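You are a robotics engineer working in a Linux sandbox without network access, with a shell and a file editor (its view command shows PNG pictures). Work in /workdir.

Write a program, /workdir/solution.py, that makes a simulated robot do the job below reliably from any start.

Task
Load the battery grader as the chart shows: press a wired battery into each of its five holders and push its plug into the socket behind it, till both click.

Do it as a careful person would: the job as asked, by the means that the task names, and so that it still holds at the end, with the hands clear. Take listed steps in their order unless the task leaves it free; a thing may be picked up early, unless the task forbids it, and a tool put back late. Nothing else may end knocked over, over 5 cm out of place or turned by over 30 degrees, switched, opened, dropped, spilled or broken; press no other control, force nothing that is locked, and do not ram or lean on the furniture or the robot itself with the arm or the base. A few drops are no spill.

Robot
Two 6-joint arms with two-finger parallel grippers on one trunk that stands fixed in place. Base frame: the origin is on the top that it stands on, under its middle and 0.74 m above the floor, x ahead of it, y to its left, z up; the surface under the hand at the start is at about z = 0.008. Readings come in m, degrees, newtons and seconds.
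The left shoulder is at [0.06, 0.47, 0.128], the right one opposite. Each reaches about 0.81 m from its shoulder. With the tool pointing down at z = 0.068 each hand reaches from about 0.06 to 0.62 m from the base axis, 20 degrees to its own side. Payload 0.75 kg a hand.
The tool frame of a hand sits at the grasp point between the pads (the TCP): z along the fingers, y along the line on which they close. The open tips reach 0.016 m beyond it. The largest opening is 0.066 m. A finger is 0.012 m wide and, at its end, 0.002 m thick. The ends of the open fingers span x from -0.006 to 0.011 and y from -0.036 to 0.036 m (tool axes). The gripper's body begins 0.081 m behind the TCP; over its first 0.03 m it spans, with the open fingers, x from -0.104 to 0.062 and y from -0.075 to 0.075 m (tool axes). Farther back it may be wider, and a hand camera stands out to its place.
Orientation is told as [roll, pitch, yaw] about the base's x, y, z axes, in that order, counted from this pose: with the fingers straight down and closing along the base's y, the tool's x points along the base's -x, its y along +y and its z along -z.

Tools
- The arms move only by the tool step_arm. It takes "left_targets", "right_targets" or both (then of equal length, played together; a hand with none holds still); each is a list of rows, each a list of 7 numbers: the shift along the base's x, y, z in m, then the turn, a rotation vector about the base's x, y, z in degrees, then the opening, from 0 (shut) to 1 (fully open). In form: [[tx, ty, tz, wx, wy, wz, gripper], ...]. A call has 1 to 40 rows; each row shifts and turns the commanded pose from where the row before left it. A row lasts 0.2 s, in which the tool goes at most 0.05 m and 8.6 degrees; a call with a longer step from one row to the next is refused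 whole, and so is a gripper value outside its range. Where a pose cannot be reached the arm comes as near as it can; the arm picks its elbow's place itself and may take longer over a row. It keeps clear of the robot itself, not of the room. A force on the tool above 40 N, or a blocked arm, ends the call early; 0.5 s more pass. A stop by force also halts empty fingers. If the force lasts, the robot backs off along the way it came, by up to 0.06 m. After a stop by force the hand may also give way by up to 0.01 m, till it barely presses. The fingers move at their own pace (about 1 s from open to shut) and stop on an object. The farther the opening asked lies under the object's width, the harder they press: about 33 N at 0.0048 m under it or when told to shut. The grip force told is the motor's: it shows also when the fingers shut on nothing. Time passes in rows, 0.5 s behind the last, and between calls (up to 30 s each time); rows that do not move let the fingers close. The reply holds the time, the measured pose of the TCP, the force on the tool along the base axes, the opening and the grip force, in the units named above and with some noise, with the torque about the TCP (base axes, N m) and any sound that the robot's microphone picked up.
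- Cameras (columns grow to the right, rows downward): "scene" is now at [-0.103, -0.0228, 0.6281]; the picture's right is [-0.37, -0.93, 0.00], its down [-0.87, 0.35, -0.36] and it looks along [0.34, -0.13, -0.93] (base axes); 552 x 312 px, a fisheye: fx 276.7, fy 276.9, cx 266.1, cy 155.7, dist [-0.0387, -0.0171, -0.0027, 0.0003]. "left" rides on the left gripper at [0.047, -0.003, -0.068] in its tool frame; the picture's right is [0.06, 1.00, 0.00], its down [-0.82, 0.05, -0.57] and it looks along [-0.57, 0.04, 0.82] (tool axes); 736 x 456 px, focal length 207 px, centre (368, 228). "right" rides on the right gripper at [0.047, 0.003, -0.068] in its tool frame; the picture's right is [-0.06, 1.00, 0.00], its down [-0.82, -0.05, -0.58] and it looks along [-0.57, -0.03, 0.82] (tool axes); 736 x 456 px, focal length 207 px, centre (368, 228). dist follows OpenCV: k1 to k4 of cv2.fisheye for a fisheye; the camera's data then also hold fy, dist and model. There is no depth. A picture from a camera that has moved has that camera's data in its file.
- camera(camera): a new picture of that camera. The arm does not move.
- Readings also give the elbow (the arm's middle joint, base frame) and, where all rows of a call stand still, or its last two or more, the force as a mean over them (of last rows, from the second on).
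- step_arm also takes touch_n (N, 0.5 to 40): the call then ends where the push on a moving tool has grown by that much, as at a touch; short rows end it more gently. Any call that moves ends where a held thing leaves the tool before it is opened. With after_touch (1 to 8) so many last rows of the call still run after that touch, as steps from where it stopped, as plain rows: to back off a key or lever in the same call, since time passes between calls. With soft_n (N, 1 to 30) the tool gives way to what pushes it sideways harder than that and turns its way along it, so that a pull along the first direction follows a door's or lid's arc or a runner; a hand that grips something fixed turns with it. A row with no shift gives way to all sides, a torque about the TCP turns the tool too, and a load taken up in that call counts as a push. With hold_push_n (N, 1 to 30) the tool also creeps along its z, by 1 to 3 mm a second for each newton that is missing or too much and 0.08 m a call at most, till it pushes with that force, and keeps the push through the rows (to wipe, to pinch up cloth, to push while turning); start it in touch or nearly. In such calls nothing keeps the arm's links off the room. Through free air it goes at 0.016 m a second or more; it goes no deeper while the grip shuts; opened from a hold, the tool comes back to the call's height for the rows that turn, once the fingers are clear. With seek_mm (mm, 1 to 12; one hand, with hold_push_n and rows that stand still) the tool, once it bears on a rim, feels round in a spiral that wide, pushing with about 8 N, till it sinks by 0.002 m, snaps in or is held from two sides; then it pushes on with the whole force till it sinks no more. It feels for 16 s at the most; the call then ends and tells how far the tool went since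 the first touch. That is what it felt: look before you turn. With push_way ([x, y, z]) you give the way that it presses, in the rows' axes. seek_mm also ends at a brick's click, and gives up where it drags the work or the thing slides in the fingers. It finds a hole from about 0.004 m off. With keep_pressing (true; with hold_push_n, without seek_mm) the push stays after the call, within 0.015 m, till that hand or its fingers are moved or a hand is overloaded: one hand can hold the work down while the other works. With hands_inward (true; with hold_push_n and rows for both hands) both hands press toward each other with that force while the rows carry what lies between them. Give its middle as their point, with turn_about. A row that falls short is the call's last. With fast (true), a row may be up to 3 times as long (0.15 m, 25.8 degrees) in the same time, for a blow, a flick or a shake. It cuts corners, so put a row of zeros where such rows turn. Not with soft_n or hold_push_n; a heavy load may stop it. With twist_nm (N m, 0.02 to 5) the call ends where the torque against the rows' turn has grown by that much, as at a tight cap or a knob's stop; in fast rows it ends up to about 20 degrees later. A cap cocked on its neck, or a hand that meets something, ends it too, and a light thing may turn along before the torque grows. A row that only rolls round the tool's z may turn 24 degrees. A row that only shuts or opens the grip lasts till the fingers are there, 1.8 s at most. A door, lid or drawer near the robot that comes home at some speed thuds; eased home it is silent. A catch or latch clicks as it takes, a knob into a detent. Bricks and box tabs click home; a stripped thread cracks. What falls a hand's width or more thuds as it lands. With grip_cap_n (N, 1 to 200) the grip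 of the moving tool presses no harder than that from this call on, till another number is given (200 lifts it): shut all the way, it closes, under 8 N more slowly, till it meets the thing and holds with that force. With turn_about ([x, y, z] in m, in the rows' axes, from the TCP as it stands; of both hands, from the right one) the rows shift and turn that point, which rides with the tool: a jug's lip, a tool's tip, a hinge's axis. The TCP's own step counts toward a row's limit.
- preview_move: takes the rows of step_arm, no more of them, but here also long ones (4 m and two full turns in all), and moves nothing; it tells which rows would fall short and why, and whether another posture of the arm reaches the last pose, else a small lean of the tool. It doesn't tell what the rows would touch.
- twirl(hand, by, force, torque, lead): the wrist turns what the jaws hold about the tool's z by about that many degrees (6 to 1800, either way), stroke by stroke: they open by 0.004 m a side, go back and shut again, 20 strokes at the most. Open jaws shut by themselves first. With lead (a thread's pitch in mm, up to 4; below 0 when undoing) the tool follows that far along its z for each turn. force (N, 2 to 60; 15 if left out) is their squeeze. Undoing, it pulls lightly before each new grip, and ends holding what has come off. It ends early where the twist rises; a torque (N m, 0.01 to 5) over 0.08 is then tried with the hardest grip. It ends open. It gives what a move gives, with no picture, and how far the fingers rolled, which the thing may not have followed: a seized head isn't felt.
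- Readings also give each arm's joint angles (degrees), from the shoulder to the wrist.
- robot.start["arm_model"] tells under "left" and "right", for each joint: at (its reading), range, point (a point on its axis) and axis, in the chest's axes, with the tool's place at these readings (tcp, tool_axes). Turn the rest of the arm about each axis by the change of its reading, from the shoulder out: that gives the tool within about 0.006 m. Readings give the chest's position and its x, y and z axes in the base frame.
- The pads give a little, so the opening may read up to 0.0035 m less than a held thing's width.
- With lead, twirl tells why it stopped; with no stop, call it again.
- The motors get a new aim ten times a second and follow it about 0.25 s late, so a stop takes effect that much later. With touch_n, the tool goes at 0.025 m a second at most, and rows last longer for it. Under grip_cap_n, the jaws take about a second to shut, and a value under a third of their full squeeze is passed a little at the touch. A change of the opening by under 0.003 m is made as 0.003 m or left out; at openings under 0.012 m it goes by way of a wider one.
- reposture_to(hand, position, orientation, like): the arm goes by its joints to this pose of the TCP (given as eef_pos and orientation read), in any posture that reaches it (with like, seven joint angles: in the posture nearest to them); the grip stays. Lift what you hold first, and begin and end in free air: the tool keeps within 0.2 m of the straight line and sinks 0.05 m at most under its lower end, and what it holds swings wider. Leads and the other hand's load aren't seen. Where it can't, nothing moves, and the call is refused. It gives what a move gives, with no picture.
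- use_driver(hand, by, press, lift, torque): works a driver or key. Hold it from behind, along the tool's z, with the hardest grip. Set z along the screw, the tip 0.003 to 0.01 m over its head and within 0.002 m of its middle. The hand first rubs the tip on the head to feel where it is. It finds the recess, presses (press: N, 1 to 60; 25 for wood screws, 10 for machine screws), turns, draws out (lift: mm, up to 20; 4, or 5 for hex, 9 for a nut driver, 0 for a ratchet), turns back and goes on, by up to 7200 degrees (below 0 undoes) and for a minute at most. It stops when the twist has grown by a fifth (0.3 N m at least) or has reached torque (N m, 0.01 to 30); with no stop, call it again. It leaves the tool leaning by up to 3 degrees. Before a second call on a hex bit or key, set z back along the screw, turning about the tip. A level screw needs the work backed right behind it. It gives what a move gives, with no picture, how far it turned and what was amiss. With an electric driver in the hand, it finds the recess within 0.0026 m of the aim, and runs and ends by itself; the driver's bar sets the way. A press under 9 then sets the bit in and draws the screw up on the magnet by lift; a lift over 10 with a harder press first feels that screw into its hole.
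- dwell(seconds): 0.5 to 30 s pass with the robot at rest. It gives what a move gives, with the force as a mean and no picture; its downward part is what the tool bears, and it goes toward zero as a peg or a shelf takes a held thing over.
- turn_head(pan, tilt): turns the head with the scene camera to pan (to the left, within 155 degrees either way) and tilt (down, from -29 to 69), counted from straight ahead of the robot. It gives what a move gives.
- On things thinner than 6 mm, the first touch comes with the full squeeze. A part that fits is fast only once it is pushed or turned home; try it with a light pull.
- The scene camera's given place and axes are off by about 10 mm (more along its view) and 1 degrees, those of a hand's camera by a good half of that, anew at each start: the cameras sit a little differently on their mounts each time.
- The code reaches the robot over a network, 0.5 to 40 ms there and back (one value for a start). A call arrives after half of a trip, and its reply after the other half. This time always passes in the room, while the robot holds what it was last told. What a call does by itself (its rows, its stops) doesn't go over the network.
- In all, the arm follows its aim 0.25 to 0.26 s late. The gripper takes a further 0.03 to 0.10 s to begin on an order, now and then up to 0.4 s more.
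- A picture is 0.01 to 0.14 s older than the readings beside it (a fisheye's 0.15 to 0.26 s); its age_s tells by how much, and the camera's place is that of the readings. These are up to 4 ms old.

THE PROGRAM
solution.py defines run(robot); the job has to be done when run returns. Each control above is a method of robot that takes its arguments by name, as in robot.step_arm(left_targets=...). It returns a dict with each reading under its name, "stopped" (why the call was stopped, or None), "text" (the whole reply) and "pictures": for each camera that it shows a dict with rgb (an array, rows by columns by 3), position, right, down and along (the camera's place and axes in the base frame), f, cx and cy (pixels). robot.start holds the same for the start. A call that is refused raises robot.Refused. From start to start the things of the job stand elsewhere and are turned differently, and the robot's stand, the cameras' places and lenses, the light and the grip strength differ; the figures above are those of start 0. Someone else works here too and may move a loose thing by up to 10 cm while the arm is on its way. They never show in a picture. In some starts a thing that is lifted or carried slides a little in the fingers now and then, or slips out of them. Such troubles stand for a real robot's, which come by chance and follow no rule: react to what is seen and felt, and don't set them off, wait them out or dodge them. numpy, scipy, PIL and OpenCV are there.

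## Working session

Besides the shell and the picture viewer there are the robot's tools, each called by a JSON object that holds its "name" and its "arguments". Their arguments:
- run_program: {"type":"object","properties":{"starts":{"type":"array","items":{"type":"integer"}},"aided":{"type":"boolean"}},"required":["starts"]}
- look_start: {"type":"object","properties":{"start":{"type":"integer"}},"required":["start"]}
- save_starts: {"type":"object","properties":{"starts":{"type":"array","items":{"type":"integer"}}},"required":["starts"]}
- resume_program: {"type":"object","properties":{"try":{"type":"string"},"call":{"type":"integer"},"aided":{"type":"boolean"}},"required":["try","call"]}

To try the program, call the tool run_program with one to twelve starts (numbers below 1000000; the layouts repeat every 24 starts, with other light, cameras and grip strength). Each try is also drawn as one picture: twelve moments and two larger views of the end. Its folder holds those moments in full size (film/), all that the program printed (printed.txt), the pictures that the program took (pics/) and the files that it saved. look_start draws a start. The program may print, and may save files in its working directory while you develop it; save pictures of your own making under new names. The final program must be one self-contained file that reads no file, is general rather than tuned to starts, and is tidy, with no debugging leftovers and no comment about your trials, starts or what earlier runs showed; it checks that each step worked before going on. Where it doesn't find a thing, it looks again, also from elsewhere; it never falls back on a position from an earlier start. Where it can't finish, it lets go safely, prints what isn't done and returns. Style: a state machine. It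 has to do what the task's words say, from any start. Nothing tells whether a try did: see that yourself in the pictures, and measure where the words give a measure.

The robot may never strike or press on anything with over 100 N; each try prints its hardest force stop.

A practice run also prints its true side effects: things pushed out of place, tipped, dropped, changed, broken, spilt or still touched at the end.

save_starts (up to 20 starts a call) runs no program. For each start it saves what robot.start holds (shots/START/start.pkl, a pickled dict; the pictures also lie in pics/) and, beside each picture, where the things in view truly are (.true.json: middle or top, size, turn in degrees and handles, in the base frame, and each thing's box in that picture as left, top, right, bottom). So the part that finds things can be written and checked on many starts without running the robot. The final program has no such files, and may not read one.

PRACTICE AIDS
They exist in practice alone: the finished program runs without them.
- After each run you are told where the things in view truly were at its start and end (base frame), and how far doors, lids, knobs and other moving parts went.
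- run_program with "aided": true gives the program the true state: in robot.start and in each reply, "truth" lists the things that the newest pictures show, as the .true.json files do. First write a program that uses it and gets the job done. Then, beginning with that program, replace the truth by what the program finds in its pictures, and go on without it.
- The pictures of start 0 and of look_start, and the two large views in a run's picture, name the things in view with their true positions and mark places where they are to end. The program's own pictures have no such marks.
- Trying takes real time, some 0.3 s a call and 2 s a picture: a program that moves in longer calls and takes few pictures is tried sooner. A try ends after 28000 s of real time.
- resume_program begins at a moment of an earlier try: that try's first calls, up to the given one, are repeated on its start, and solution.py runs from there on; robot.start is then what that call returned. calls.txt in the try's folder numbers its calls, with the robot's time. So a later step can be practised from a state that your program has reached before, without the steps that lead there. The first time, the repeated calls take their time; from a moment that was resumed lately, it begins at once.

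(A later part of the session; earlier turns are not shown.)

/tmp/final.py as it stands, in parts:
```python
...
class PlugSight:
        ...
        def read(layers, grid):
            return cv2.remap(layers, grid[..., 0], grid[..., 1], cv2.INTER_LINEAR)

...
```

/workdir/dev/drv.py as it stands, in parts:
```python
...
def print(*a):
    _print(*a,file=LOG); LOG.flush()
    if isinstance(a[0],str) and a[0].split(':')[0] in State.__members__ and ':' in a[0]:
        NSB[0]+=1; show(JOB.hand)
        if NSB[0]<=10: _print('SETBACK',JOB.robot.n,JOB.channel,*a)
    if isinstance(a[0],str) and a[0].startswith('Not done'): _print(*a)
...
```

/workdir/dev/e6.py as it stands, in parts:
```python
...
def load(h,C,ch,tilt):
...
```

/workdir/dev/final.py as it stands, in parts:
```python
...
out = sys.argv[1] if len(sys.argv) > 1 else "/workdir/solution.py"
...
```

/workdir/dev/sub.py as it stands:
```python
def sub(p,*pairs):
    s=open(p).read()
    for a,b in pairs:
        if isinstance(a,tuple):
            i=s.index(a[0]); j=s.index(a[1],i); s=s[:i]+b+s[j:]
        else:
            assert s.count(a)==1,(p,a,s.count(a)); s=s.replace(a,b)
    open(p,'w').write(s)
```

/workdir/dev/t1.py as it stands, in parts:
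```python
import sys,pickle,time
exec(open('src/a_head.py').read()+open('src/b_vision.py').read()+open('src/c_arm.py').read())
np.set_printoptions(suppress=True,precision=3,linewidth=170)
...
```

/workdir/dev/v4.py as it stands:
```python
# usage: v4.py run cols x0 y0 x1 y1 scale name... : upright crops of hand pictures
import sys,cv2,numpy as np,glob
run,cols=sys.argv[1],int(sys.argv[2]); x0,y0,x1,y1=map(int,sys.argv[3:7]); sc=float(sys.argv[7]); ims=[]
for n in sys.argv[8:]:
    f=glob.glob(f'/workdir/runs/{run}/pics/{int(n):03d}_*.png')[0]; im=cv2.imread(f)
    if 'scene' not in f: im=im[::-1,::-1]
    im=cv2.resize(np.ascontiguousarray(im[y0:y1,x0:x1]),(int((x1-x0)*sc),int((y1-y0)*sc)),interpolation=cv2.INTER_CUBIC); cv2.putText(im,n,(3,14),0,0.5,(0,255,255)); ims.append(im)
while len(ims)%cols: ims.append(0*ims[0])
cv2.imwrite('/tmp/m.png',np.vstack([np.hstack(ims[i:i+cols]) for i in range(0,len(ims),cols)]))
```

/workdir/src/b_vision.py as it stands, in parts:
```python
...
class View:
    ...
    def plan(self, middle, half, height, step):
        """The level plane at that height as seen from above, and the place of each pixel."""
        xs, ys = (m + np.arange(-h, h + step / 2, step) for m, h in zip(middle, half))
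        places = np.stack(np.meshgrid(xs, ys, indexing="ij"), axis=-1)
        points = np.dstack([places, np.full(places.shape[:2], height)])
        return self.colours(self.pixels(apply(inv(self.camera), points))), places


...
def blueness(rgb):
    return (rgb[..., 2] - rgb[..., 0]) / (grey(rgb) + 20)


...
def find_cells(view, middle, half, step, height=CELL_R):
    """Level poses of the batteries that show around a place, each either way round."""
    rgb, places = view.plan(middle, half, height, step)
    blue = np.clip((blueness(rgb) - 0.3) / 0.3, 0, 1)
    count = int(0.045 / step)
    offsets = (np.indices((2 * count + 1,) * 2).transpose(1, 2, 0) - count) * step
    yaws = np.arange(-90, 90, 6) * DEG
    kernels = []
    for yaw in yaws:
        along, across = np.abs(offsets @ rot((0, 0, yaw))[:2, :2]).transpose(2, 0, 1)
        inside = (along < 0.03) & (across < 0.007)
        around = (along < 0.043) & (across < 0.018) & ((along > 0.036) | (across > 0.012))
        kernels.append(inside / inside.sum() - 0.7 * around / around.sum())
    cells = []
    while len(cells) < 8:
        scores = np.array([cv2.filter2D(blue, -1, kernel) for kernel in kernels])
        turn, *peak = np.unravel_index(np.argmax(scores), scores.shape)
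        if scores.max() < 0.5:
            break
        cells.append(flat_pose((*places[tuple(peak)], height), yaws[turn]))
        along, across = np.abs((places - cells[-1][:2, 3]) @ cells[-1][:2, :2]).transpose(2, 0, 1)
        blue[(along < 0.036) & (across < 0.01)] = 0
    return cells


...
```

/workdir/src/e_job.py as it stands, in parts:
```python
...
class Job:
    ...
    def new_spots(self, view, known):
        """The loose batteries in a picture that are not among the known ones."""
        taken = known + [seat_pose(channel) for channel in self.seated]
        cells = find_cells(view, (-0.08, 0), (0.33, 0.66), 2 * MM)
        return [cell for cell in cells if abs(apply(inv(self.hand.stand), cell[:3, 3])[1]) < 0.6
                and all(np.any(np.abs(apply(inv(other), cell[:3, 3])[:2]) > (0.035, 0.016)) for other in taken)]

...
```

View /tmp/m.png

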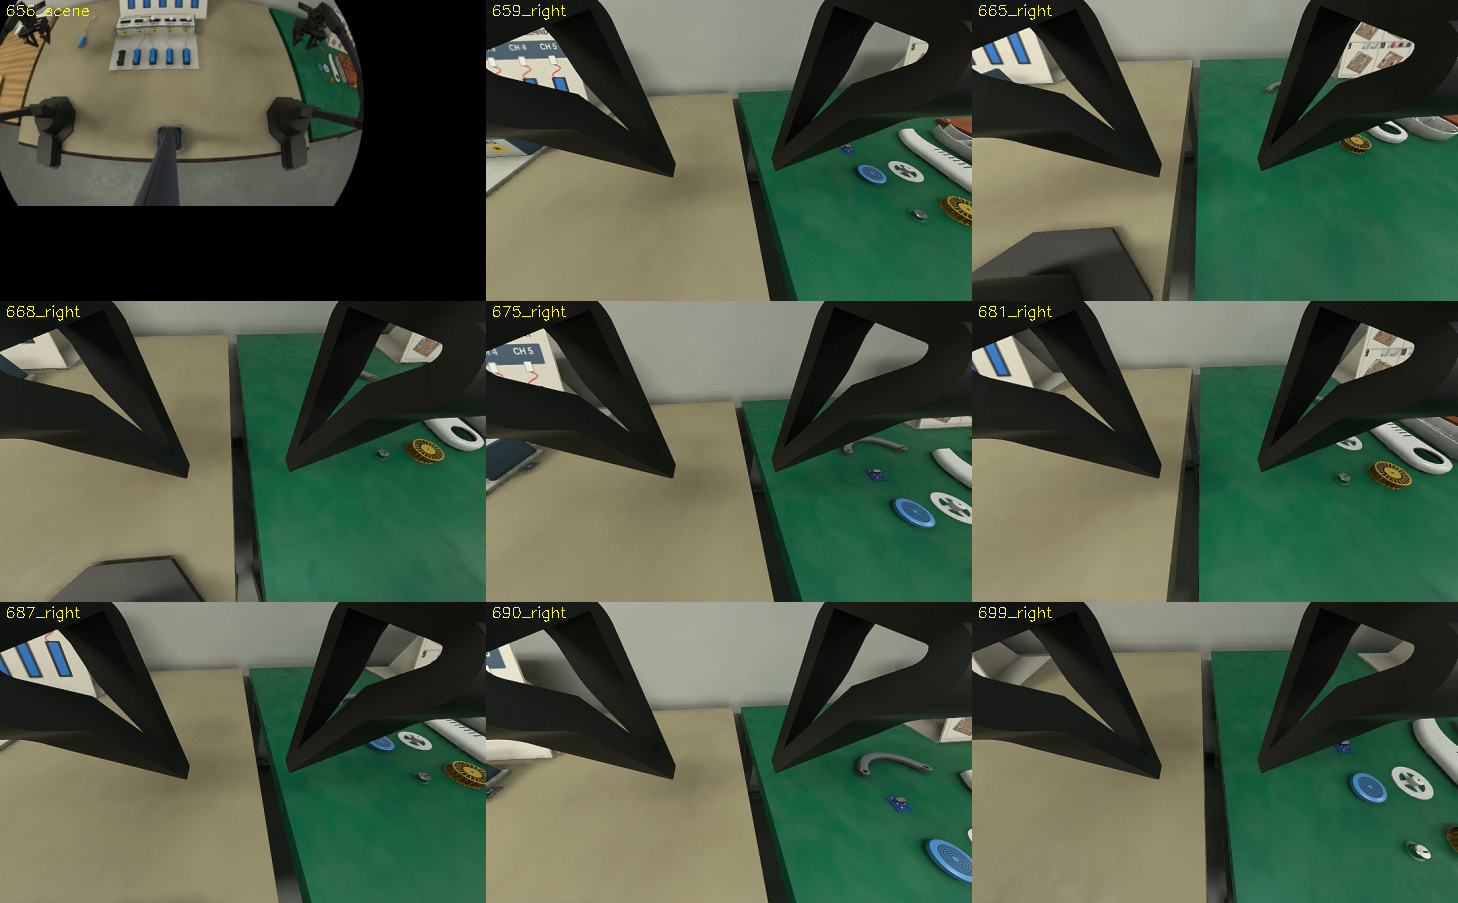

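```bash
cd /workdir; python3 - <<'E'
exec(open("dev/sub.py").read())
sub('src/b_vision.py',
 ("    blue = np.clip((blueness(rgb) - 0.3) / 0.3, 0, 1)\n","    blue = np.clip((blueness(rgb) - 0.3) / 0.3, 0, 1) * (rgb[..., 2] > 0.9 * rgb[..., 1])\n"))
E
python3 dev/final.py /tmp/v4.py | tail -3
cat > /tmp/t5.py <<'E'
import glob,pickle,json,numpy as np
A={};B={}
exec(open('/workdir/bak/final_v3.py').read(),A); exec(open('/tmp/v4.py').read(),B)
def one(d):
    st=pickle.load(open(d+'/start.pkl','rb')); out=[]; ratios=[]
    for cam in ('scene','left','right'):
        r=[]
        for M in (A,B):
            v=M['View'](st['pictures'][cam]); v.camera=v.told
            r.append({(*c[:2,3].round(3).tolist(),round(float(M['heading'](c)),2)) for c in M['find_cells'](v,(0.25,0),(0.33,0.66),0.002) if abs(c[1,3])<0.6})
        if r[0]!=r[1]: out.append((d.split('/')[-1],cam,'lost',sorted(r[0]-r[1]),'new',sorted(r[1]-r[0])))
        for c in r[1]:
            rgb,_=v.plan(c[:2],(0.003,0.003),0.009,0.001); m=rgb.mean(axis=(0,1)); ratios.append((round(float(m[2]/m[1]),2),d.split('/')[-1],cam,c))
    return out,ratios
from multiprocessing import Pool
with Pool(2) as p: R=p.map(one,glob.glob('/workdir/shots/*'))
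L=sum((r[0] for r in R),[]); Q=sorted(sum((r[1] for r in R),[]))
print(len(L),'pictures differ; those with a change inside |y|<0.56:')
for l in L:
    if any(abs(c[1])<0.56 for c in l[3]+l[5]): print(l)
print(len(Q),Q[:5]); print([q for q in Q if abs(q[3][1])>0.56][:10])
E
time OMP_NUM_THREADS=1 timeout 570 python3 /tmp/t5.py
```

```text
undefined: set()
attributes never read: set()
2082 lines; over 120: 0 over 130: 0 max 120
real	9m30.009s
user	0m0.298s
sys	0m0.045s
```

```bash
cd /workdir; pkill -f t5.py; sed -i "s#glob.glob('/workdir/shots/\*')#['/workdir/shots/%d'%n for n in [6,918,240006,240030,240078,240102,240101,240081,915,905,3,240143,908,360038,18,240014,19,240077,240005,360002,360020,910,917,9,1,12,13,14,16,21]]#" /tmp/t5.py; time OMP_NUM_THREADS=1 timeout 570 python3 /tmp/t5.py
```

```text
2 pictures differ; those with a change inside |y|<0.56:
339 [(1.41, '3', 'left', (0.388, 0.362, -0.42)), (1.42, '240014', 'left', (0.242, 0.252, -0.21)), (1.43, '240143', 'right', (0.26, -0.456, 0.0)), (1.44, '240030', 'left', (0.182, 0.528, -0.52)), (1.45, '240077', 'right', (0.22, -0.436, 0.0))]
[(1.61, '240078', 'scene', (0.21, 0.576, -0.52))]
real	1m59.368s
user	3m45.639s
sys	0m2.927s
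```

```bash
cd /workdir; python3 - <<'E'
exec(open("dev/sub.py").read())
sub('src/e_job.py', ("cell[:3, 3])[1]) < 0.6\n","cell[:3, 3])[1]) < 0.63\n"))
E
python3 dev/final.py | tail -3; cp solution.py bak/final_v4.py; diff bak/final_v3.py solution.py
```

```text
undefined: set()
attributes never read: set()
2082 lines; over 120: 0 over 130: 0 max 120
431c431
<     blue = np.clip((blueness(rgb) - 0.3) / 0.3, 0, 1)
---
>     blue = np.clip((blueness(rgb) - 0.3) / 0.3, 0, 1) * (rgb[..., 2] > 0.9 * rgb[..., 1])
1493c1493
<         return [cell for cell in cells if abs(apply(inv(self.hand.stand), cell[:3, 3])[1]) < 0.6
---
>         return [cell for cell in cells if abs(apply(inv(self.hand.stand), cell[:3, 3])[1]) < 0.63
```

{"name": "run_program", "arguments": {"starts": [240120,360025,360002,360003,360004,240077,240030,360031]}}

```text
start 240120: the program ran to its end; ended at 751 s after 733 calls; force stops 0; side effects: none; picture: runs/093_start240120/film.png
truly, at the start (base frame, m): red battery lead middle [0.414, 0.308, 0.003]; wired battery middle [0.315, 0.32, 0.009], turned -101.0 degrees; white lead plug middle [0.491, 0.286, 0.004], turned -101.0 degrees; red battery lead middle [0.394, 0.238, 0.003]; wired battery middle [0.296, 0.263, 0.009], turned -99.0 degrees; white lead plug middle [0.474, 0.236, 0.004], turned -99.0 degrees; red battery lead middle [0.24, 0.18, 0.003]; wired battery middle [0.147, 0.142, 0.009], turned -72.0 degrees; white lead plug middle [0.318, 0.197, 0.004], turned -72.0 degrees; red battery lead middle [0.464, -0.386, 0.003]; wired battery middle [0.364, -0.386, 0.009], turned -85.0 degrees; white lead plug middle [0.543, -0.369, 0.004], turned -85.0 degrees; red battery lead middle [0.284, -0.376, 0.003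]; wired battery middle [0.197, -0.326, 0.009], turned -125.0 degrees; white lead plug middle [0.344, -0.429, 0.004], turned -125.0 degrees; loading chart middle [0.658, -0.058, 0.133], turned -88.0 degrees
truly, at the end (base frame, m): red battery lead middle [0.402, 0.068, 0.021]; wired battery middle [0.33, 0.052, 0.021], turned -90.0 degrees; white lead plug middle [0.45, 0.052, 0.034], turned -90.0 degrees; red battery lead middle [0.406, -0.029, 0.021]; wired battery middle [0.331, -0.014, 0.021], turned -90.0 degrees; white lead plug middle [0.45, -0.014, 0.034], turned -90.0 degrees; red battery lead middle [0.401, -0.063, 0.021]; wired battery middle [0.33, -0.08, 0.021], turned -90.0 degrees; white lead plug middle [0.45, -0.08, 0.034], turned -90.0 degrees; red battery lead middle [0.401, -0.23, 0.021]; wired battery middle [0.329, -0.212, 0.021], turned -90.0 degrees; white lead plug middle [0.45, -0.212, 0.034], turned -90.0 degrees; red battery lead middle [0.406, -0.132, 0.021]; wired battery middle [0.331, -0.146, 0.021], turned -90.0 degrees; white lead plug middle [0.45, -0.146, 0.034], turned -90.0 degrees

start 360025: the program ran to its end; ended at 880 s after 804 calls; force stops 0; side effects: none; picture: runs/093_start360025/film.png
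truly, at the start (base frame, m): red battery lead middle [0.389, 0.429, 0.003]; wired battery middle [0.289, 0.429, 0.009], turned -94.0 degrees; red battery lead middle [0.316, 0.286, 0.003]; wired battery middle [0.22, 0.314, 0.009], turned -101.0 degrees; white lead plug middle [0.396, 0.279, 0.004], turned -101.0 degrees; red battery lead middle [0.411, 0.225, 0.003]; wired battery middle [0.312, 0.21, 0.009], turned -86.0 degrees; white lead plug middle [0.491, 0.223, 0.004], turned -86.0 degrees; red battery lead middle [0.284, -0.231, 0.008]; wired battery middle [0.274, -0.221, 0.009], turned 53.0 degrees; white lead plug middle [0.359, -0.251, 0.004], turned -95.0 degrees; red battery lead middle [0.306, -0.394, 0.003]; wired battery middle [0.22, -0.444, 0.009], turned -65.0 degrees; white lead plug middle [0.382, -0.368, 0.004], turned -65.0 degrees; loading chart middle [0.656, -0.015, 0.133], turned -89.0 degrees
truly, at the end (base frame, m): red battery lead middle [0.402, 0.118, 0.021]; wired battery middle [0.33, 0.102, 0.021], turned -90.0 degrees; white lead plug middle [0.45, 0.102, 0.034], turned -90.0 degrees; red battery lead middle [0.405, 0.021, 0.021]; wired battery middle [0.33, 0.036, 0.021], turned -90.0 degrees; white lead plug middle [0.45, 0.036, 0.034], turned -90.0 degrees; red battery lead middle [0.401, -0.013, 0.022]; wired battery middle [0.329, -0.03, 0.021], turned -90.0 degrees; white lead plug middle [0.45, -0.03, 0.034], turned -90.0 degrees; red battery lead middle [0.397, -0.145, 0.02]; wired battery middle [0.329, -0.162, 0.021], turned -90.0 degrees; white lead plug middle [0.45, -0.162, 0.034], turned -90.0 degrees; red battery lead middle [0.405, -0.081, 0.021]; wired battery middle [0.329, -0.096, 0.021], turned -90.0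 degrees; white lead plug middle [0.45, -0.096, 0.034], turned -90.0 degrees
PICK_PLUG: the fingers do not get around it

start 360002: the program ran to its end; ended at 851 s after 824 calls; force stops 0; side effects: none; picture: runs/093_start360002/film.png
truly, at the start (base frame, m): red battery lead middle [0.308, 0.378, 0.003]; wired battery middle [0.208, 0.382, 0.009], turned -96.0 degrees; white lead plug middle [0.387, 0.362, 0.004], turned -96.0 degrees; red battery lead middle [0.3, 0.28, 0.003]; wired battery middle [0.206, 0.317, 0.009], turned -106.0 degrees; white lead plug middle [0.379, 0.267, 0.004], turned -106.0 degrees; red battery lead middle [0.369, 0.23, 0.003]; wired battery middle [0.27, 0.245, 0.009], turned -103.0 degrees; white lead plug middle [0.445, 0.204, 0.004], turned -103.0 degrees; red battery lead middle [0.284, -0.257, 0.006]; wired battery middle [0.229, -0.251, 0.009], turned -8.0 degrees; white lead plug middle [0.349, -0.302, 0.004], turned -80.0 degrees; red battery lead middle [0.435, -0.415, 0.003]; wired battery middle [0.336, -0.43, 0.009], turned -86.0 degrees; loading chart middle [0.669, -0.025, 0.133], turned -89.0 degrees
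truly, at the end (base frame, m): red battery lead middle [0.401, 0.118, 0.021]; wired battery middle [0.329, 0.102, 0.021], turned -90.0 degrees; white lead plug middle [0.45, 0.102, 0.034], turned -90.0 degrees; red battery lead middle [0.405, 0.021, 0.021]; wired battery middle [0.331, 0.036, 0.021], turned -90.0 degrees; white lead plug middle [0.45, 0.036, 0.034], turned -90.0 degrees; red battery lead middle [0.402, -0.013, 0.022]; wired battery middle [0.331, -0.03, 0.021], turned -90.0 degrees; white lead plug middle [0.45, -0.03, 0.034], turned -90.0 degrees; red battery lead middle [0.397, -0.169, 0.03]; wired battery middle [0.33, -0.162, 0.021], turned -90.0 degrees; white lead plug middle [0.45, -0.162, 0.034], turned -90.0 degrees; red battery lead middle [0.405, -0.081, 0.021]; wired battery middle [0.33, -0.096, 0.021], turned -90.0 degrees; white lead plug middle [0.45, -0.096, 0.034], turned -90.0 degrees

start 360003: the program ran to its end; ended at 767 s after 757 calls; force stops 0; side effects: none; picture: runs/093_start360003/film.png
truly, at the start (base frame, m): red battery lead middle [0.471, 0.33, 0.003]; wired battery middle [0.38, 0.371, 0.009], turned -118.0 degrees; white lead plug middle [0.538, 0.287, 0.004], turned -118.0 degrees; red battery lead middle [0.402, 0.258, 0.004]; wired battery middle [0.307, 0.29, 0.009], turned -103.0 degrees; white lead plug middle [0.482, 0.248, 0.004], turned -103.0 degrees; red battery lead middle [0.359, 0.248, 0.003]; wired battery middle [0.266, 0.212, 0.009], turned -73.0 degrees; white lead plug middle [0.438, 0.263, 0.004], turned -73.0 degrees; red battery lead middle [0.424, -0.305, 0.003]; wired battery middle [0.337, -0.254, 0.009], turned -115.0 degrees; red battery lead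 middle [0.3, -0.361, 0.003]; wired battery middle [0.207, -0.397, 0.009], turned -74.0 degrees; white lead plug middle [0.379, -0.347, 0.004], turned -74.0 degrees; loading chart middle [0.663, -0.048, 0.133], turned -92.0 degrees
truly, at the end (base frame, m): red battery lead middle [0.401, 0.118, 0.021]; wired battery middle [0.329, 0.102, 0.021], turned -90.0 degrees; white lead plug middle [0.45, 0.102, 0.034], turned -90.0 degrees; red battery lead middle [0.404, -0.045, 0.021]; wired battery middle [0.329, -0.03, 0.021], turned -90.0 degrees; white lead plug middle [0.45, -0.03, 0.034], turned -90.0 degrees; red battery lead middle [0.402, 0.053, 0.022]; wired battery middle [0.331, 0.036, 0.021], turned -90.0 degrees; white lead plug middle [0.45, 0.036, 0.034], turned -90.0 degrees; red battery lead middle [0.401, -0.114, 0.022]; wired battery middle [0.33, -0.096, 0.021], turned -90.0 degrees; white lead plug middle [0.45, -0.096, 0.034], turned -90.0 degrees; red battery lead middle [0.404, -0.147, 0.021]; wired battery middle [0.329, -0.162, 0.021], turned -90.0 degrees; white lead plug middle [0.45, -0.162, 0.034], turned -90.0 degrees
PICK_CELL: the fingers do not get around it

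start 360004: the program ran to its end; ended at 752 s after 751 calls; force stops 0; side effects: none; picture: runs/093_start360004/film.png
truly, at the start (base frame, m): red battery lead middle [0.411, 0.363, 0.003]; wired battery middle [0.311, 0.349, 0.009], turned -86.0 degrees; red battery lead middle [0.307, 0.304, 0.003]; wired battery middle [0.226, 0.363, 0.009], turned -121.0 degrees; white lead plug middle [0.381, 0.271, 0.004], turned -121.0 degrees; red battery lead middle [0.386, 0.226, 0.003]; wired battery middle [0.289, 0.252, 0.009], turned -109.0 degrees; white lead plug middle [0.459, 0.192, 0.004], turned -109.0 degrees; red battery lead middle [0.212, -0.234, 0.003]; wired battery middle [0.128, -0.178, 0.009], turned -118.0 degrees; white lead plug middle [0.287, -0.263, 0.004], turned -118.0 degrees; red battery lead middle [0.306, -0.376, 0.003]; wired battery middle [0.213, -0.415, 0.009], turned -72.0 degrees; white lead plug middle [0.384, -0.36, 0.004], turned -72.0 degrees; loading chart middle [0.665, -0.045, 0.133], turned -91.0 degrees
truly, at the end (base frame, m): red battery lead middle [0.401, 0.053, 0.022]; wired battery middle [0.331, 0.036, 0.021], turned -90.0 degrees; white lead plug middle [0.45, 0.036, 0.034], turned -90.0 degrees; red battery lead middle [0.405, 0.087, 0.021]; wired battery middle [0.33, 0.102, 0.021], turned -90.0 degrees; white lead plug middle [0.45, 0.102, 0.034], turned -91.0 degrees; red battery lead middle [0.402, -0.013, 0.022]; wired battery middle [0.331, -0.03, 0.021], turned -90.0 degrees; white lead plug middle [0.45, -0.03, 0.034], turned -90.0 degrees; red battery lead middle [0.402, -0.114, 0.022]; wired battery middle [0.331, -0.096, 0.021], turned -90.0 degrees; white lead plug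 middle [0.45, -0.096, 0.034], turned -90.0 degrees; red battery lead middle [0.404, -0.147, 0.021]; wired battery middle [0.329, -0.162, 0.021], turned -90.0 degrees; white lead plug middle [0.45, -0.162, 0.034], turned -89.0 degrees
PICK_CELL: the fingers do not get around it

start 240077: the program ran to its end; ended at 906 s after 864 calls; force stops 0; side effects: none; picture: runs/093_start240077/film.png
truly, at the start (base frame, m): red battery lead middle [0.346, 0.331, 0.003]; wired battery middle [0.245, 0.332, 0.009], turned -94.0 degrees; white lead plug middle [0.424, 0.318, 0.004], turned -94.0 degrees; red battery lead middle [0.39, 0.27, 0.003]; wired battery middle [0.29, 0.267, 0.009], turned -83.0 degrees; white lead plug middle [0.468, 0.288, 0.004], turned -83.0 degrees; red battery lead middle [0.307, 0.157, 0.003]; wired battery middle [0.232, 0.091, 0.009], turned -53.0 degrees; white lead plug middle [0.376, 0.198, 0.004], turned -53.0 degrees; red battery lead middle [0.279, -0.335, 0.003]; wired battery middle [0.192, -0.285, 0.009], turned -114.0 degrees; white lead plug middle [0.355, -0.36, 0.004], turned -114.0 degrees; red battery lead middle [0.318, -0.431, 0.003]; wired battery middle [0.219, -0.449, 0.009], turned -85.0 degrees; white lead plug middle [0.398, -0.433, 0.004], turned -85.0 degrees; loading chart middle [0.669, -0.08, 0.133], turned -90.0 degrees
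truly, at the end (base frame, m): red battery lead middle [0.402, 0.068, 0.021]; wired battery middle [0.33, 0.052, 0.021], turned -90.0 degrees; white lead plug middle [0.45, 0.052, 0.034], turned -90.0 degrees; red battery lead middle [0.404, -0.029, 0.022]; wired battery middle [0.329, -0.014, 0.021], turned -90.0 degrees; white lead plug middle [0.45, -0.014, 0.035], turned -90.0 degrees; red battery lead middle [0.401, -0.063, 0.022]; wired battery middle [0.33, -0.08, 0.021], turned -90.0 degrees; white lead plug middle [0.45, -0.08, 0.034], turned -90.0 degrees; red battery lead middle [0.402, -0.164, 0.022]; wired battery middle [0.33, -0.146, 0.021], turned -90.0 degrees; white lead plug middle [0.45, -0.146, 0.034], turned -90.0 degrees; red battery lead middle [0.404, -0.197, 0.021]; wired battery middle [0.329, -0.212, 0.021], turned -90.0 degrees; white lead plug middle [0.45, -0.212, 0.034], turned -90.0 degrees

start 240030: the program ran to its end; ended at 858 s after 816 calls; force stops 0; side effects: none; picture: runs/093_start240030/film.png
truly, at the start (base frame, m): red battery lead middle [0.283, 0.477, 0.003]; wired battery middle [0.195, 0.524, 0.009], turned -122.0 degrees; white lead plug middle [0.346, 0.428, 0.004], turned -122.0 degrees; red battery lead middle [0.26, 0.355, 0.003]; wired battery middle [0.161, 0.365, 0.009], turned -90.0 degrees; white lead plug middle [0.34, 0.364, 0.004], turned -90.0 degrees; red battery lead middle [0.462, 0.345, 0.003]; wired battery middle [0.373, 0.297, 0.009], turned -66.0 degrees; white lead plug middle [0.538, 0.369, 0.004], turned -66.0 degrees; red battery lead middle [0.238, -0.143, 0.003]; wired battery middle [0.151, -0.096, 0.009], turned -121.0 degrees; white lead plug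 middle [0.306, -0.187, 0.004], turned -121.0 degrees; red battery lead middle [0.328, -0.214, 0.005]; wired battery middle [0.243, -0.16, 0.009], turned -122.0 degrees; white lead plug middle [0.396, -0.254, 0.004], turned -122.0 degrees; loading chart middle [0.668, 0.041, 0.133], turned -91.0 degrees
truly, at the end (base frame, m): wired battery middle [0.329, 0.202, 0.022], turned -90.0 degrees; white lead plug middle [0.45, 0.202, 0.034], turned -90.0 degrees; red battery lead middle [0.403, 0.119, 0.02]; wired battery middle [0.33, 0.136, 0.021], turned -90.0 degrees; white lead plug middle [0.45, 0.136, 0.034], turned -90.0 degrees; red battery lead middle [0.401, 0.087, 0.023]; wired battery middle [0.331, 0.07, 0.021], turned -90.0 degrees; white lead plug middle [0.45, 0.07, 0.034], turned -90.0 degrees; red battery lead middle [0.402, -0.002, 0.02]; wired battery middle [0.331, 0.004, 0.021], turned -90.0 degrees; white lead plug middle [0.45, 0.004, 0.034], turned -90.0 degrees; red battery lead middle [0.397, -0.067, 0.035]; wired battery middle [0.331, -0.062, 0.021], turned -90.0 degrees; white lead plug middle [0.45, -0.062, 0.034], turned -90.0 degrees

start 360031: the program ran to its end; ended at 838 s after 809 calls; force stops 0; side effects: none; picture: runs/093_start360031/film.png
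truly, at the start (base frame, m): red battery lead middle [0.309, 0.29, 0.003]; wired battery middle [0.209, 0.295, 0.009], turned -97.0 degrees; white lead plug middle [0.387, 0.273, 0.004], turned -97.0 degrees; red battery lead middle [0.117, 0.201, 0.003]; wired battery middle [0.019, 0.219, 0.009], turned -95.0 degrees; white lead plug middle [0.197, 0.203, 0.004], turned -95.0 degrees; red battery lead middle [0.17, 0.16, 0.003]; wired battery middle [0.069, 0.159, 0.009], turned -94.0 degrees; white lead plug middle [0.248, 0.146, 0.004], turned -94.0 degrees; red battery lead middle [0.128, -0.301, 0.003]; wired battery middle [0.123, -0.273, 0.009], turned 95.0 degrees; white lead plug middle [0.208, -0.302, 0.004], turned -79.0 degrees; red battery lead middle [0.327, -0.385, 0.003]; wired battery middle [0.228, -0.4, 0.009], turned -86.0 degrees; white lead plug middle [0.407, -0.389, 0.004], turned -86.0 degrees; loading chart middle [0.506, -0.09, 0.133], turned -91.0 degrees
truly, at the end (base frame, m): red battery lead middle [0.252, 0.068, 0.021]; wired battery middle [0.18, 0.052, 0.021], turned -90.0 degrees; white lead plug middle [0.3, 0.052, 0.034], turned -90.0 degrees; red battery lead middle [0.255, -0.029, 0.021]; wired battery middle [0.18, -0.014, 0.021], turned -90.0 degrees; white lead plug middle [0.3, -0.014, 0.034], turned -90.0 degrees; red battery lead middle [0.252, -0.063, 0.022]; wired battery middle [0.181, -0.08, 0.021], turned -90.0 degrees; white lead plug middle [0.3, -0.08, 0.034], turned -90.0 degrees; red battery lead middle [0.241, -0.194, 0.024]; wired battery middle [0.179, -0.212, 0.021], turned -90.0 degrees; white lead plug middle [0.3, -0.212, 0.034], turned -91.0 degrees; red battery lead middle [0.254, -0.131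, 0.021]; wired battery middle [0.179, -0.146, 0.021], turned -90.0 degrees; white lead plug middle [0.3, -0.146, 0.034], turned -90.0 degrees; lanyard box middle [0.55, 0.66, 0.038], turned -92.0 degrees
```

{"name": "run_program", "arguments": {"starts": [360008,240105,360010,360011,360012,360013,360038,360015]}}

```text
start 360008: the program ran to its end; ended at 747 s after 713 calls; force stops 0; side effects: none; picture: runs/094_start360008/film.png
truly, at the start (base frame, m): red battery lead middle [0.379, 0.392, 0.003]; wired battery middle [0.285, 0.358, 0.009], turned -74.0 degrees; white lead plug middle [0.458, 0.407, 0.004], turned -74.0 degrees; red battery lead middle [0.315, 0.286, 0.003]; wired battery middle [0.215, 0.271, 0.009], turned -76.0 degrees; white lead plug middle [0.39, 0.315, 0.004], turned -76.0 degrees; red battery lead middle [0.265, 0.227, 0.003]; wired battery middle [0.165, 0.226, 0.009], turned -94.0 degrees; white lead plug middle [0.344, 0.213, 0.004], turned -94.0 degrees; red battery lead middle [0.417, -0.305, 0.003]; wired battery middle [0.32, -0.28, 0.009], turned -99.0 degrees; white lead plug middle [0.498, -0.308, 0.004], turned -99.0 degrees; red battery lead middle [0.262, -0.299, 0.003]; wired battery middle [0.169, -0.274, 0.009], turned -116.0 degrees; white lead plug middle [0.328, -0.338, 0.004], turned -119.0 degrees; loading chart middle [0.614, -0.048, 0.133], turned -91.0 degrees
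truly, at the end (base frame, m): red battery lead middle [0.351, 0.118, 0.021]; wired battery middle [0.279, 0.102, 0.021], turned -90.0 degrees; white lead plug middle [0.4, 0.102, 0.034], turned -89.0 degrees; red battery lead middle [0.356, 0.022, 0.022]; wired battery middle [0.281, 0.036, 0.021], turned -90.0 degrees; white lead plug middle [0.4, 0.036, 0.034], turned -90.0 degrees; red battery lead middle [0.351, -0.013, 0.022]; wired battery middle [0.281, -0.03, 0.021], turned -90.0 degrees; white lead plug middle [0.4, -0.03, 0.034], turned -90.0 degrees; red battery lead middle [0.351, -0.18, 0.022]; wired battery middle [0.279, -0.162, 0.021], turned -90.0 degrees; white lead plug middle [0.4, -0.162, 0.034], turned -90.0 degrees; red battery lead middle [0.353, -0.078, 0.021]; wired battery middle [0.281, -0.096, 0.021], turned -90.0 degrees; white lead plug middle [0.4, -0.096, 0.034], turned -90.0 degrees

start 240105: the program ran to its end; ended at 819 s after 774 calls; force stops 0; side effects: none; picture: runs/094_start240105/film.png
truly, at the start (base frame, m): red battery lead middle [0.38, 0.262, 0.006]; wired battery middle [0.285, 0.301, 0.009], turned -105.0 degrees; white lead plug middle [0.454, 0.225, 0.004], turned -113.0 degrees; red battery lead middle [0.353, 0.264, 0.003]; wired battery middle [0.256, 0.24, 0.009], turned -71.0 degrees; white lead plug middle [0.425, 0.3, 0.004], turned -71.0 degrees; red battery lead middle [0.232, 0.204, 0.005]; wired battery middle [0.175, 0.156, 0.009], turned 8.0 degrees; white lead plug middle [0.315, 0.208, 0.004], turned -85.0 degrees; red battery lead middle [0.21, -0.311, 0.003]; wired battery middle [0.121, -0.265, 0.009], turned -112.0 degrees; white lead plug middle [0.287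, -0.332, 0.004], turned -112.0 degrees; red battery lead middle [0.367, -0.399, 0.003]; wired battery middle [0.293, -0.467, 0.009], turned -53.0 degrees; white lead plug middle [0.436, -0.358, 0.004], turned -53.0 degrees; loading chart middle [0.608, -0.043, 0.133], turned -90.0 degrees
truly, at the end (base frame, m): red battery lead middle [0.355, -0.079, 0.024]; wired battery middle [0.279, -0.08, 0.021], turned -90.0 degrees; white lead plug middle [0.4, -0.08, 0.034], turned -90.0 degrees; red battery lead middle [0.348, -0.029, 0.036]; wired battery middle [0.28, -0.014, 0.021], turned -90.0 degrees; white lead plug middle [0.4, -0.014, 0.034], turned -90.0 degrees; red battery lead middle [0.346, 0.045, 0.029]; wired battery middle [0.28, 0.052, 0.021], turned -90.0 degrees; white lead plug middle [0.4, 0.052, 0.034], turned -90.0 degrees; red battery lead middle [0.351, -0.164, 0.022]; wired battery middle [0.279, -0.146, 0.021], turned -90.0 degrees; white lead plug middle [0.4, -0.146, 0.034], turned -91.0 degrees; red battery lead middle [0.356, -0.198, 0.021]; wired battery middle [0.281, -0.212, 0.021], turned -90.0 degrees; white lead plug middle [0.4, -0.212, 0.034], turned -90.0 degrees

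start 360010: the program ran to its end; ended at 850 s after 846 calls; force stops 1, the hardest at 40 N; side effects: none; picture: runs/094_start360010/film.png
truly, at the start (base frame, m): red battery lead middle [0.269, 0.367, 0.003]; wired battery middle [0.169, 0.367, 0.009], turned -94.0 degrees; white lead plug middle [0.348, 0.356, 0.004], turned -94.0 degrees; red battery lead middle [0.274, 0.175, 0.003]; wired battery middle [0.174, 0.182, 0.009], turned -89.0 degrees; white lead plug middle [0.353, 0.186, 0.004], turned -89.0 degrees; red battery lead middle [0.374, 0.22, 0.003]; wired battery middle [0.275, 0.234, 0.009], turned -103.0 degrees; white lead plug middle [0.45, 0.195, 0.004], turned -103.0 degrees; red battery lead middle [0.409, -0.334, 0.006]; wired battery middle [0.311, -0.296, 0.009], turned -114.0 degrees; red battery lead middle [0.476, -0.387, 0.003]; wired battery middle [0.376, -0.395, 0.009], turned -90.0 degrees; loading chart middle [0.658, 0.003, 0.133], turned -91.0 degrees
truly, at the end (base frame, m): red battery lead middle [0.401, 0.119, 0.021]; wired battery middle [0.329, 0.102, 0.021], turned -90.0 degrees; white lead plug middle [0.45, 0.102, 0.034], turned -90.0 degrees; red battery lead middle [0.405, -0.045, 0.021]; wired battery middle [0.331, -0.03, 0.021], turned -90.0 degrees; white lead plug middle [0.45, -0.03, 0.034], turned -90.0 degrees; red battery lead middle [0.402, 0.053, 0.021]; wired battery middle [0.33, 0.036, 0.021], turned -90.0 degrees; white lead plug middle [0.45, 0.036, 0.034], turned -90.0 degrees; red battery lead middle [0.406, -0.097, 0.025]; wired battery middle [0.331, -0.096, 0.021], turned -90.0 degrees; white lead plug middle [0.45, -0.096, 0.034], turned -90.0 degrees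; red battery lead middle [0.405, -0.147, 0.021]; wired battery middle [0.33, -0.162, 0.021], turned -90.0 degrees; white lead plug middle [0.45, -0.162, 0.034], turned -90.0 degrees
PRESS_CELL: the battery did not click into its holder

start 360011: the program ran to its end; ended at 831 s after 796 calls; force stops 0; side effects: none; picture: runs/094_start360011/film.png
truly, at the start (base frame, m): red battery lead middle [0.215, 0.314, 0.003]; wired battery middle [0.116, 0.302, 0.009], turned -87.0 degrees; white lead plug middle [0.295, 0.312, 0.004], turned -87.0 degrees; red battery lead middle [0.219, 0.253, 0.003]; wired battery middle [0.119, 0.265, 0.009], turned -92.0 degrees; white lead plug middle [0.298, 0.259, 0.004], turned -92.0 degrees; red battery lead middle [0.227, 0.168, 0.003]; wired battery middle [0.13, 0.144, 0.009], turned -81.0 degrees; white lead plug middle [0.307, 0.174, 0.004], turned -81.0 degrees; red battery lead middle [0.42, -0.376, 0.003]; wired battery middle [0.344, -0.31, 0.009], turned -125.0 degrees; white lead plug middle [0.49, -0.414, 0.004], turned -125.0 degrees; red battery lead middle [0.261, -0.435, 0.003]; wired battery middle [0.175, -0.383, 0.009], turned -126.0 degrees; white lead plug middle [0.32, -0.488, 0.004], turned -126.0 degrees; loading chart middle [0.617, -0.156, 0.133], turned -92.0 degrees
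truly, at the end (base frame, m): red battery lead middle [0.351, 0.068, 0.021]; wired battery middle [0.279, 0.052, 0.021], turned -90.0 degrees; white lead plug middle [0.4, 0.052, 0.034], turned -90.0 degrees; red battery lead middle [0.354, -0.03, 0.021]; wired battery middle [0.279, -0.014, 0.021], turned -90.0 degrees; white lead plug middle [0.4, -0.014, 0.034], turned -91.0 degrees; red battery lead middle [0.35, -0.063, 0.022]; wired battery middle [0.279, -0.08, 0.021], turned -90.0 degrees; white lead plug middle [0.4, -0.08, 0.034], turned -90.0 degrees; red battery lead middle [0.351, -0.164, 0.023]; wired battery middle [0.28, -0.146, 0.021], turned -90.0 degrees; white lead plug middle [0.4, -0.146, 0.034], turned -90.0 degrees; red battery lead middle [0.351, -0.195, 0.021]; wired battery middle [0.28, -0.212, 0.021], turned -90.0 degrees; white lead plug middle [0.4, -0.212, 0.034], turned -91.0 degrees

start 360012: the program ran to its end; ended at 962 s after 910 calls; force stops 0; side effects: none; picture: runs/094_start360012/film.png
truly, at the start (base frame, m): red battery lead middle [0.242, 0.384, 0.003]; wired battery middle [0.15, 0.343, 0.009], turned -70.0 degrees; white lead plug middle [0.319, 0.404, 0.004], turned -70.0 degrees; red battery lead middle [0.366, 0.316, 0.003]; wired battery middle [0.266, 0.325, 0.009], turned -90.0 degrees; white lead plug middle [0.446, 0.325, 0.004], turned -90.0 degrees; red battery lead middle [0.417, 0.21, 0.003]; wired battery middle [0.318, 0.196, 0.009], turned -86.0 degrees; white lead plug middle [0.497, 0.207, 0.004], turned -86.0 degrees; red battery lead middle [0.286, -0.234, 0.004]; wired battery middle [0.274, -0.221, 0.01], turned 45.0 degrees; white lead plug middle [0.356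, -0.257, 0.004], turned -63.0 degrees; red battery lead middle [0.294, -0.392, 0.003]; wired battery middle [0.205, -0.438, 0.009], turned -68.0 degrees; white lead plug middle [0.371, -0.371, 0.004], turned -68.0 degrees; loading chart middle [0.66, -0.033, 0.133], turned -90.0 degrees
truly, at the end (base frame, m): red battery lead middle [0.402, 0.118, 0.021]; wired battery middle [0.33, 0.102, 0.021], turned -90.0 degrees; white lead plug middle [0.45, 0.102, 0.034], turned -90.0 degrees; red battery lead middle [0.405, 0.021, 0.021]; wired battery middle [0.331, 0.036, 0.021], turned -90.0 degrees; white lead plug middle [0.45, 0.036, 0.034], turned -90.0 degrees; red battery lead middle [0.401, -0.013, 0.022]; wired battery middle [0.329, -0.03, 0.021], turned -90.0 degrees; white lead plug middle [0.45, -0.03, 0.034], turned -90.0 degrees; red battery lead middle [0.399, -0.177, 0.025]; wired battery middle [0.329, -0.162, 0.021], turned -90.0 degrees; white lead plug middle [0.45, -0.162, 0.034], turned 89.0 degrees; red battery lead middle [0.404, -0.081, 0.021]; wired battery middle [0.329, -0.096, 0.021], turned -90.0 degrees; white lead plug middle [0.45, -0.096, 0.034], turned -90.0 degrees
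PICK_PLUG: the plug is no longer where it was

start 360013: the program ran to its end; ended at 877 s after 811 calls; force stops 0; side effects: none; picture: runs/094_start360013/film.png
truly, at the start (base frame, m): red battery lead middle [0.325, 0.328, 0.003]; wired battery middle [0.227, 0.312, 0.009], turned -85.0 degrees; white lead plug middle [0.405, 0.328, 0.004], turned -85.0 degrees; red battery lead middle [0.262, 0.194, 0.004]; wired battery middle [0.258, 0.171, 0.009], turned 101.0 degrees; white lead plug middle [0.3, 0.233, 0.005], turned -83.0 degrees; red battery lead middle [0.246, 0.161, 0.021]; wired battery middle [0.185, 0.209, 0.009], turned -148.0 degrees; white lead plug middle [0.308, 0.154, 0.005], turned -113.0 degrees; red battery lead middle [0.251, -0.311, 0.003]; wired battery middle [0.153, -0.287, 0.009], turned -99.0 degrees; white lead plug middle [0.331, -0.314, 0.004], turned -99.0 degrees; red battery lead middle [0.302, -0.426, 0.003]; wired battery middle [0.213, -0.472, 0.009], turned -67.0 degrees; white lead plug middle [0.379, -0.403, 0.004], turned -67.0 degrees; loading chart middle [0.604, -0.106, 0.133], turned -90.0 degrees
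truly, at the end (base frame, m): red battery lead middle [0.355, -0.064, 0.02]; wired battery middle [0.28, -0.08, 0.021], turned -90.0 degrees; white lead plug middle [0.4, -0.08, 0.034], turned -90.0 degrees; red battery lead middle [0.348, -0.034, 0.026]; wired battery middle [0.28, -0.014, 0.021], turned -90.0 degrees; white lead plug middle [0.4, -0.014, 0.034], turned -90.0 degrees; red battery lead middle [0.347, 0.047, 0.043]; wired battery middle [0.28, 0.052, 0.021], turned -90.0 degrees; white lead plug middle [0.4, 0.052, 0.034], turned -90.0 degrees; red battery lead middle [0.352, -0.164, 0.022]; wired battery middle [0.281, -0.146, 0.021], turned -90.0 degrees; white lead plug middle [0.4, -0.146, 0.034], turned -90.0 degrees; red battery lead middle [0.354, -0.197, 0.021]; wired battery middle [0.279, -0.212, 0.021], turned -90.0 degrees; white lead plug middle [0.4, -0.212, 0.034], turned -90.0 degrees
FETCH: the fingers do not get to the lead

start 360038: the program ran to its end; ended at 1033 s after 965 calls; force stops 0; side effects: none; picture: runs/094_start360038/film.png
truly, at the start (base frame, m): red battery lead middle [0.306, 0.42, 0.003]; wired battery middle [0.229, 0.389, 0.009], turned -75.0 degrees; white lead plug middle [0.36, 0.391, 0.004], turned -119.0 degrees; red battery lead middle [0.206, 0.241, 0.003]; wired battery middle [0.108, 0.261, 0.009], turned -96.0 degrees; white lead plug middle [0.286, 0.242, 0.005], turned -97.0 degrees; red battery lead middle [0.304, 0.235, 0.005]; wired battery middle [0.229, 0.239, 0.011], turned -102.0 degrees; white lead plug middle [0.36, 0.237, 0.004], turned -69.0 degrees; red battery lead middle [0.301, -0.339, 0.003]; wired battery middle [0.215, -0.288, 0.009], turned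 -115.0 degrees; white lead plug middle [0.377, -0.365, 0.004], turned -115.0 degrees; red battery lead middle [0.291, -0.452, 0.003]; wired battery middle [0.204, -0.503, 0.009], turned -65.0 degrees; white lead plug middle [0.366, -0.426, 0.004], turned -65.0 degrees; loading chart middle [0.601, -0.125, 0.133], turned -90.0 degrees
truly, at the end (base frame, m): red battery lead middle [0.35, 0.005, 0.024]; wired battery middle [0.279, -0.014, 0.021], turned -90.0 degrees; white lead plug middle [0.4, -0.014, 0.034], turned -90.0 degrees; red battery lead middle [0.353, -0.096, 0.021]; wired battery middle [0.279, -0.08, 0.021], turned -90.0 degrees; white lead plug middle [0.4, -0.08, 0.034], turned -91.0 degrees; red battery lead middle [0.351, 0.061, 0.023]; wired battery middle [0.28, 0.052, 0.021], turned -90.0 degrees; white lead plug middle [0.4, 0.052, 0.034], turned -90.0 degrees; red battery lead middle [0.351, -0.164, 0.022]; wired battery middle [0.279, -0.146, 0.021], turned -90.0 degrees; white lead plug middle [0.4, -0.146, 0.034], turned -90.0 degrees; red battery lead middle [0.354, -0.197, 0.021]; wired battery middle [0.279, -0.212, 0.021], turned -90.0 degrees; white lead plug middle [0.4, -0.212, 0.034], turned -90.0 degrees
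PICK_PLUG: the fingers do not get around it

start 360015: the program ran to its end; ended at 752 s after 728 calls; force stops 0; side effects: none; picture: runs/094_start360015/film.png
truly, at the start (base frame, m): red battery lead middle [0.178, 0.278, 0.003]; wired battery middle [0.09, 0.23, 0.009], turned -66.0 degrees; white lead plug middle [0.254, 0.304, 0.004], turned -66.0 degrees; red battery lead middle [0.326, 0.229, 0.003]; wired battery middle [0.226, 0.236, 0.009], turned -89.0 degrees; white lead plug middle [0.405, 0.24, 0.004], turned -89.0 degrees; red battery lead middle [0.294, 0.202, 0.003]; wired battery middle [0.195, 0.189, 0.009], turned -87.0 degrees; white lead plug middle [0.374, 0.199, 0.004], turned -87.0 degrees; red battery lead middle [0.237, -0.347, 0.003]; wired battery middle [0.142, -0.318, 0.009], turned -102.0 degrees; white lead plug middle [0.317, -0.354, 0.004], turned -102.0 degrees; red battery lead middle [0.433, -0.428, 0.003]; wired battery middle [0.336, -0.405, 0.009], turned -108.0 degrees; loading chart middle [0.61, -0.115, 0.133], turned -93.0 degrees
truly, at the end (base frame, m): red battery lead middle [0.351, 0.003, 0.021]; wired battery middle [0.281, -0.014, 0.021], turned -90.0 degrees; white lead plug middle [0.4, -0.014, 0.033], turned -90.0 degrees; red battery lead middle [0.354, 0.037, 0.021]; wired battery middle [0.279, 0.052, 0.021], turned -90.0 degrees; white lead plug middle [0.4, 0.052, 0.034], turned -90.0 degrees; red battery lead middle [0.351, -0.063, 0.021]; wired battery middle [0.279, -0.08, 0.021], turned -90.0 degrees; white lead plug middle [0.4, -0.08, 0.034], turned -90.0 degrees; red battery lead middle [0.351, -0.164, 0.022]; wired battery middle [0.279, -0.146, 0.021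], turned -90.0 degrees; white lead plug middle [0.4, -0.146, 0.034], turned -90.0 degrees; red battery lead middle [0.355, -0.198, 0.022]; wired battery middle [0.28, -0.212, 0.021], turned -90.0 degrees; white lead plug middle [0.4, -0.212, 0.034], turned -90.0 degrees
```

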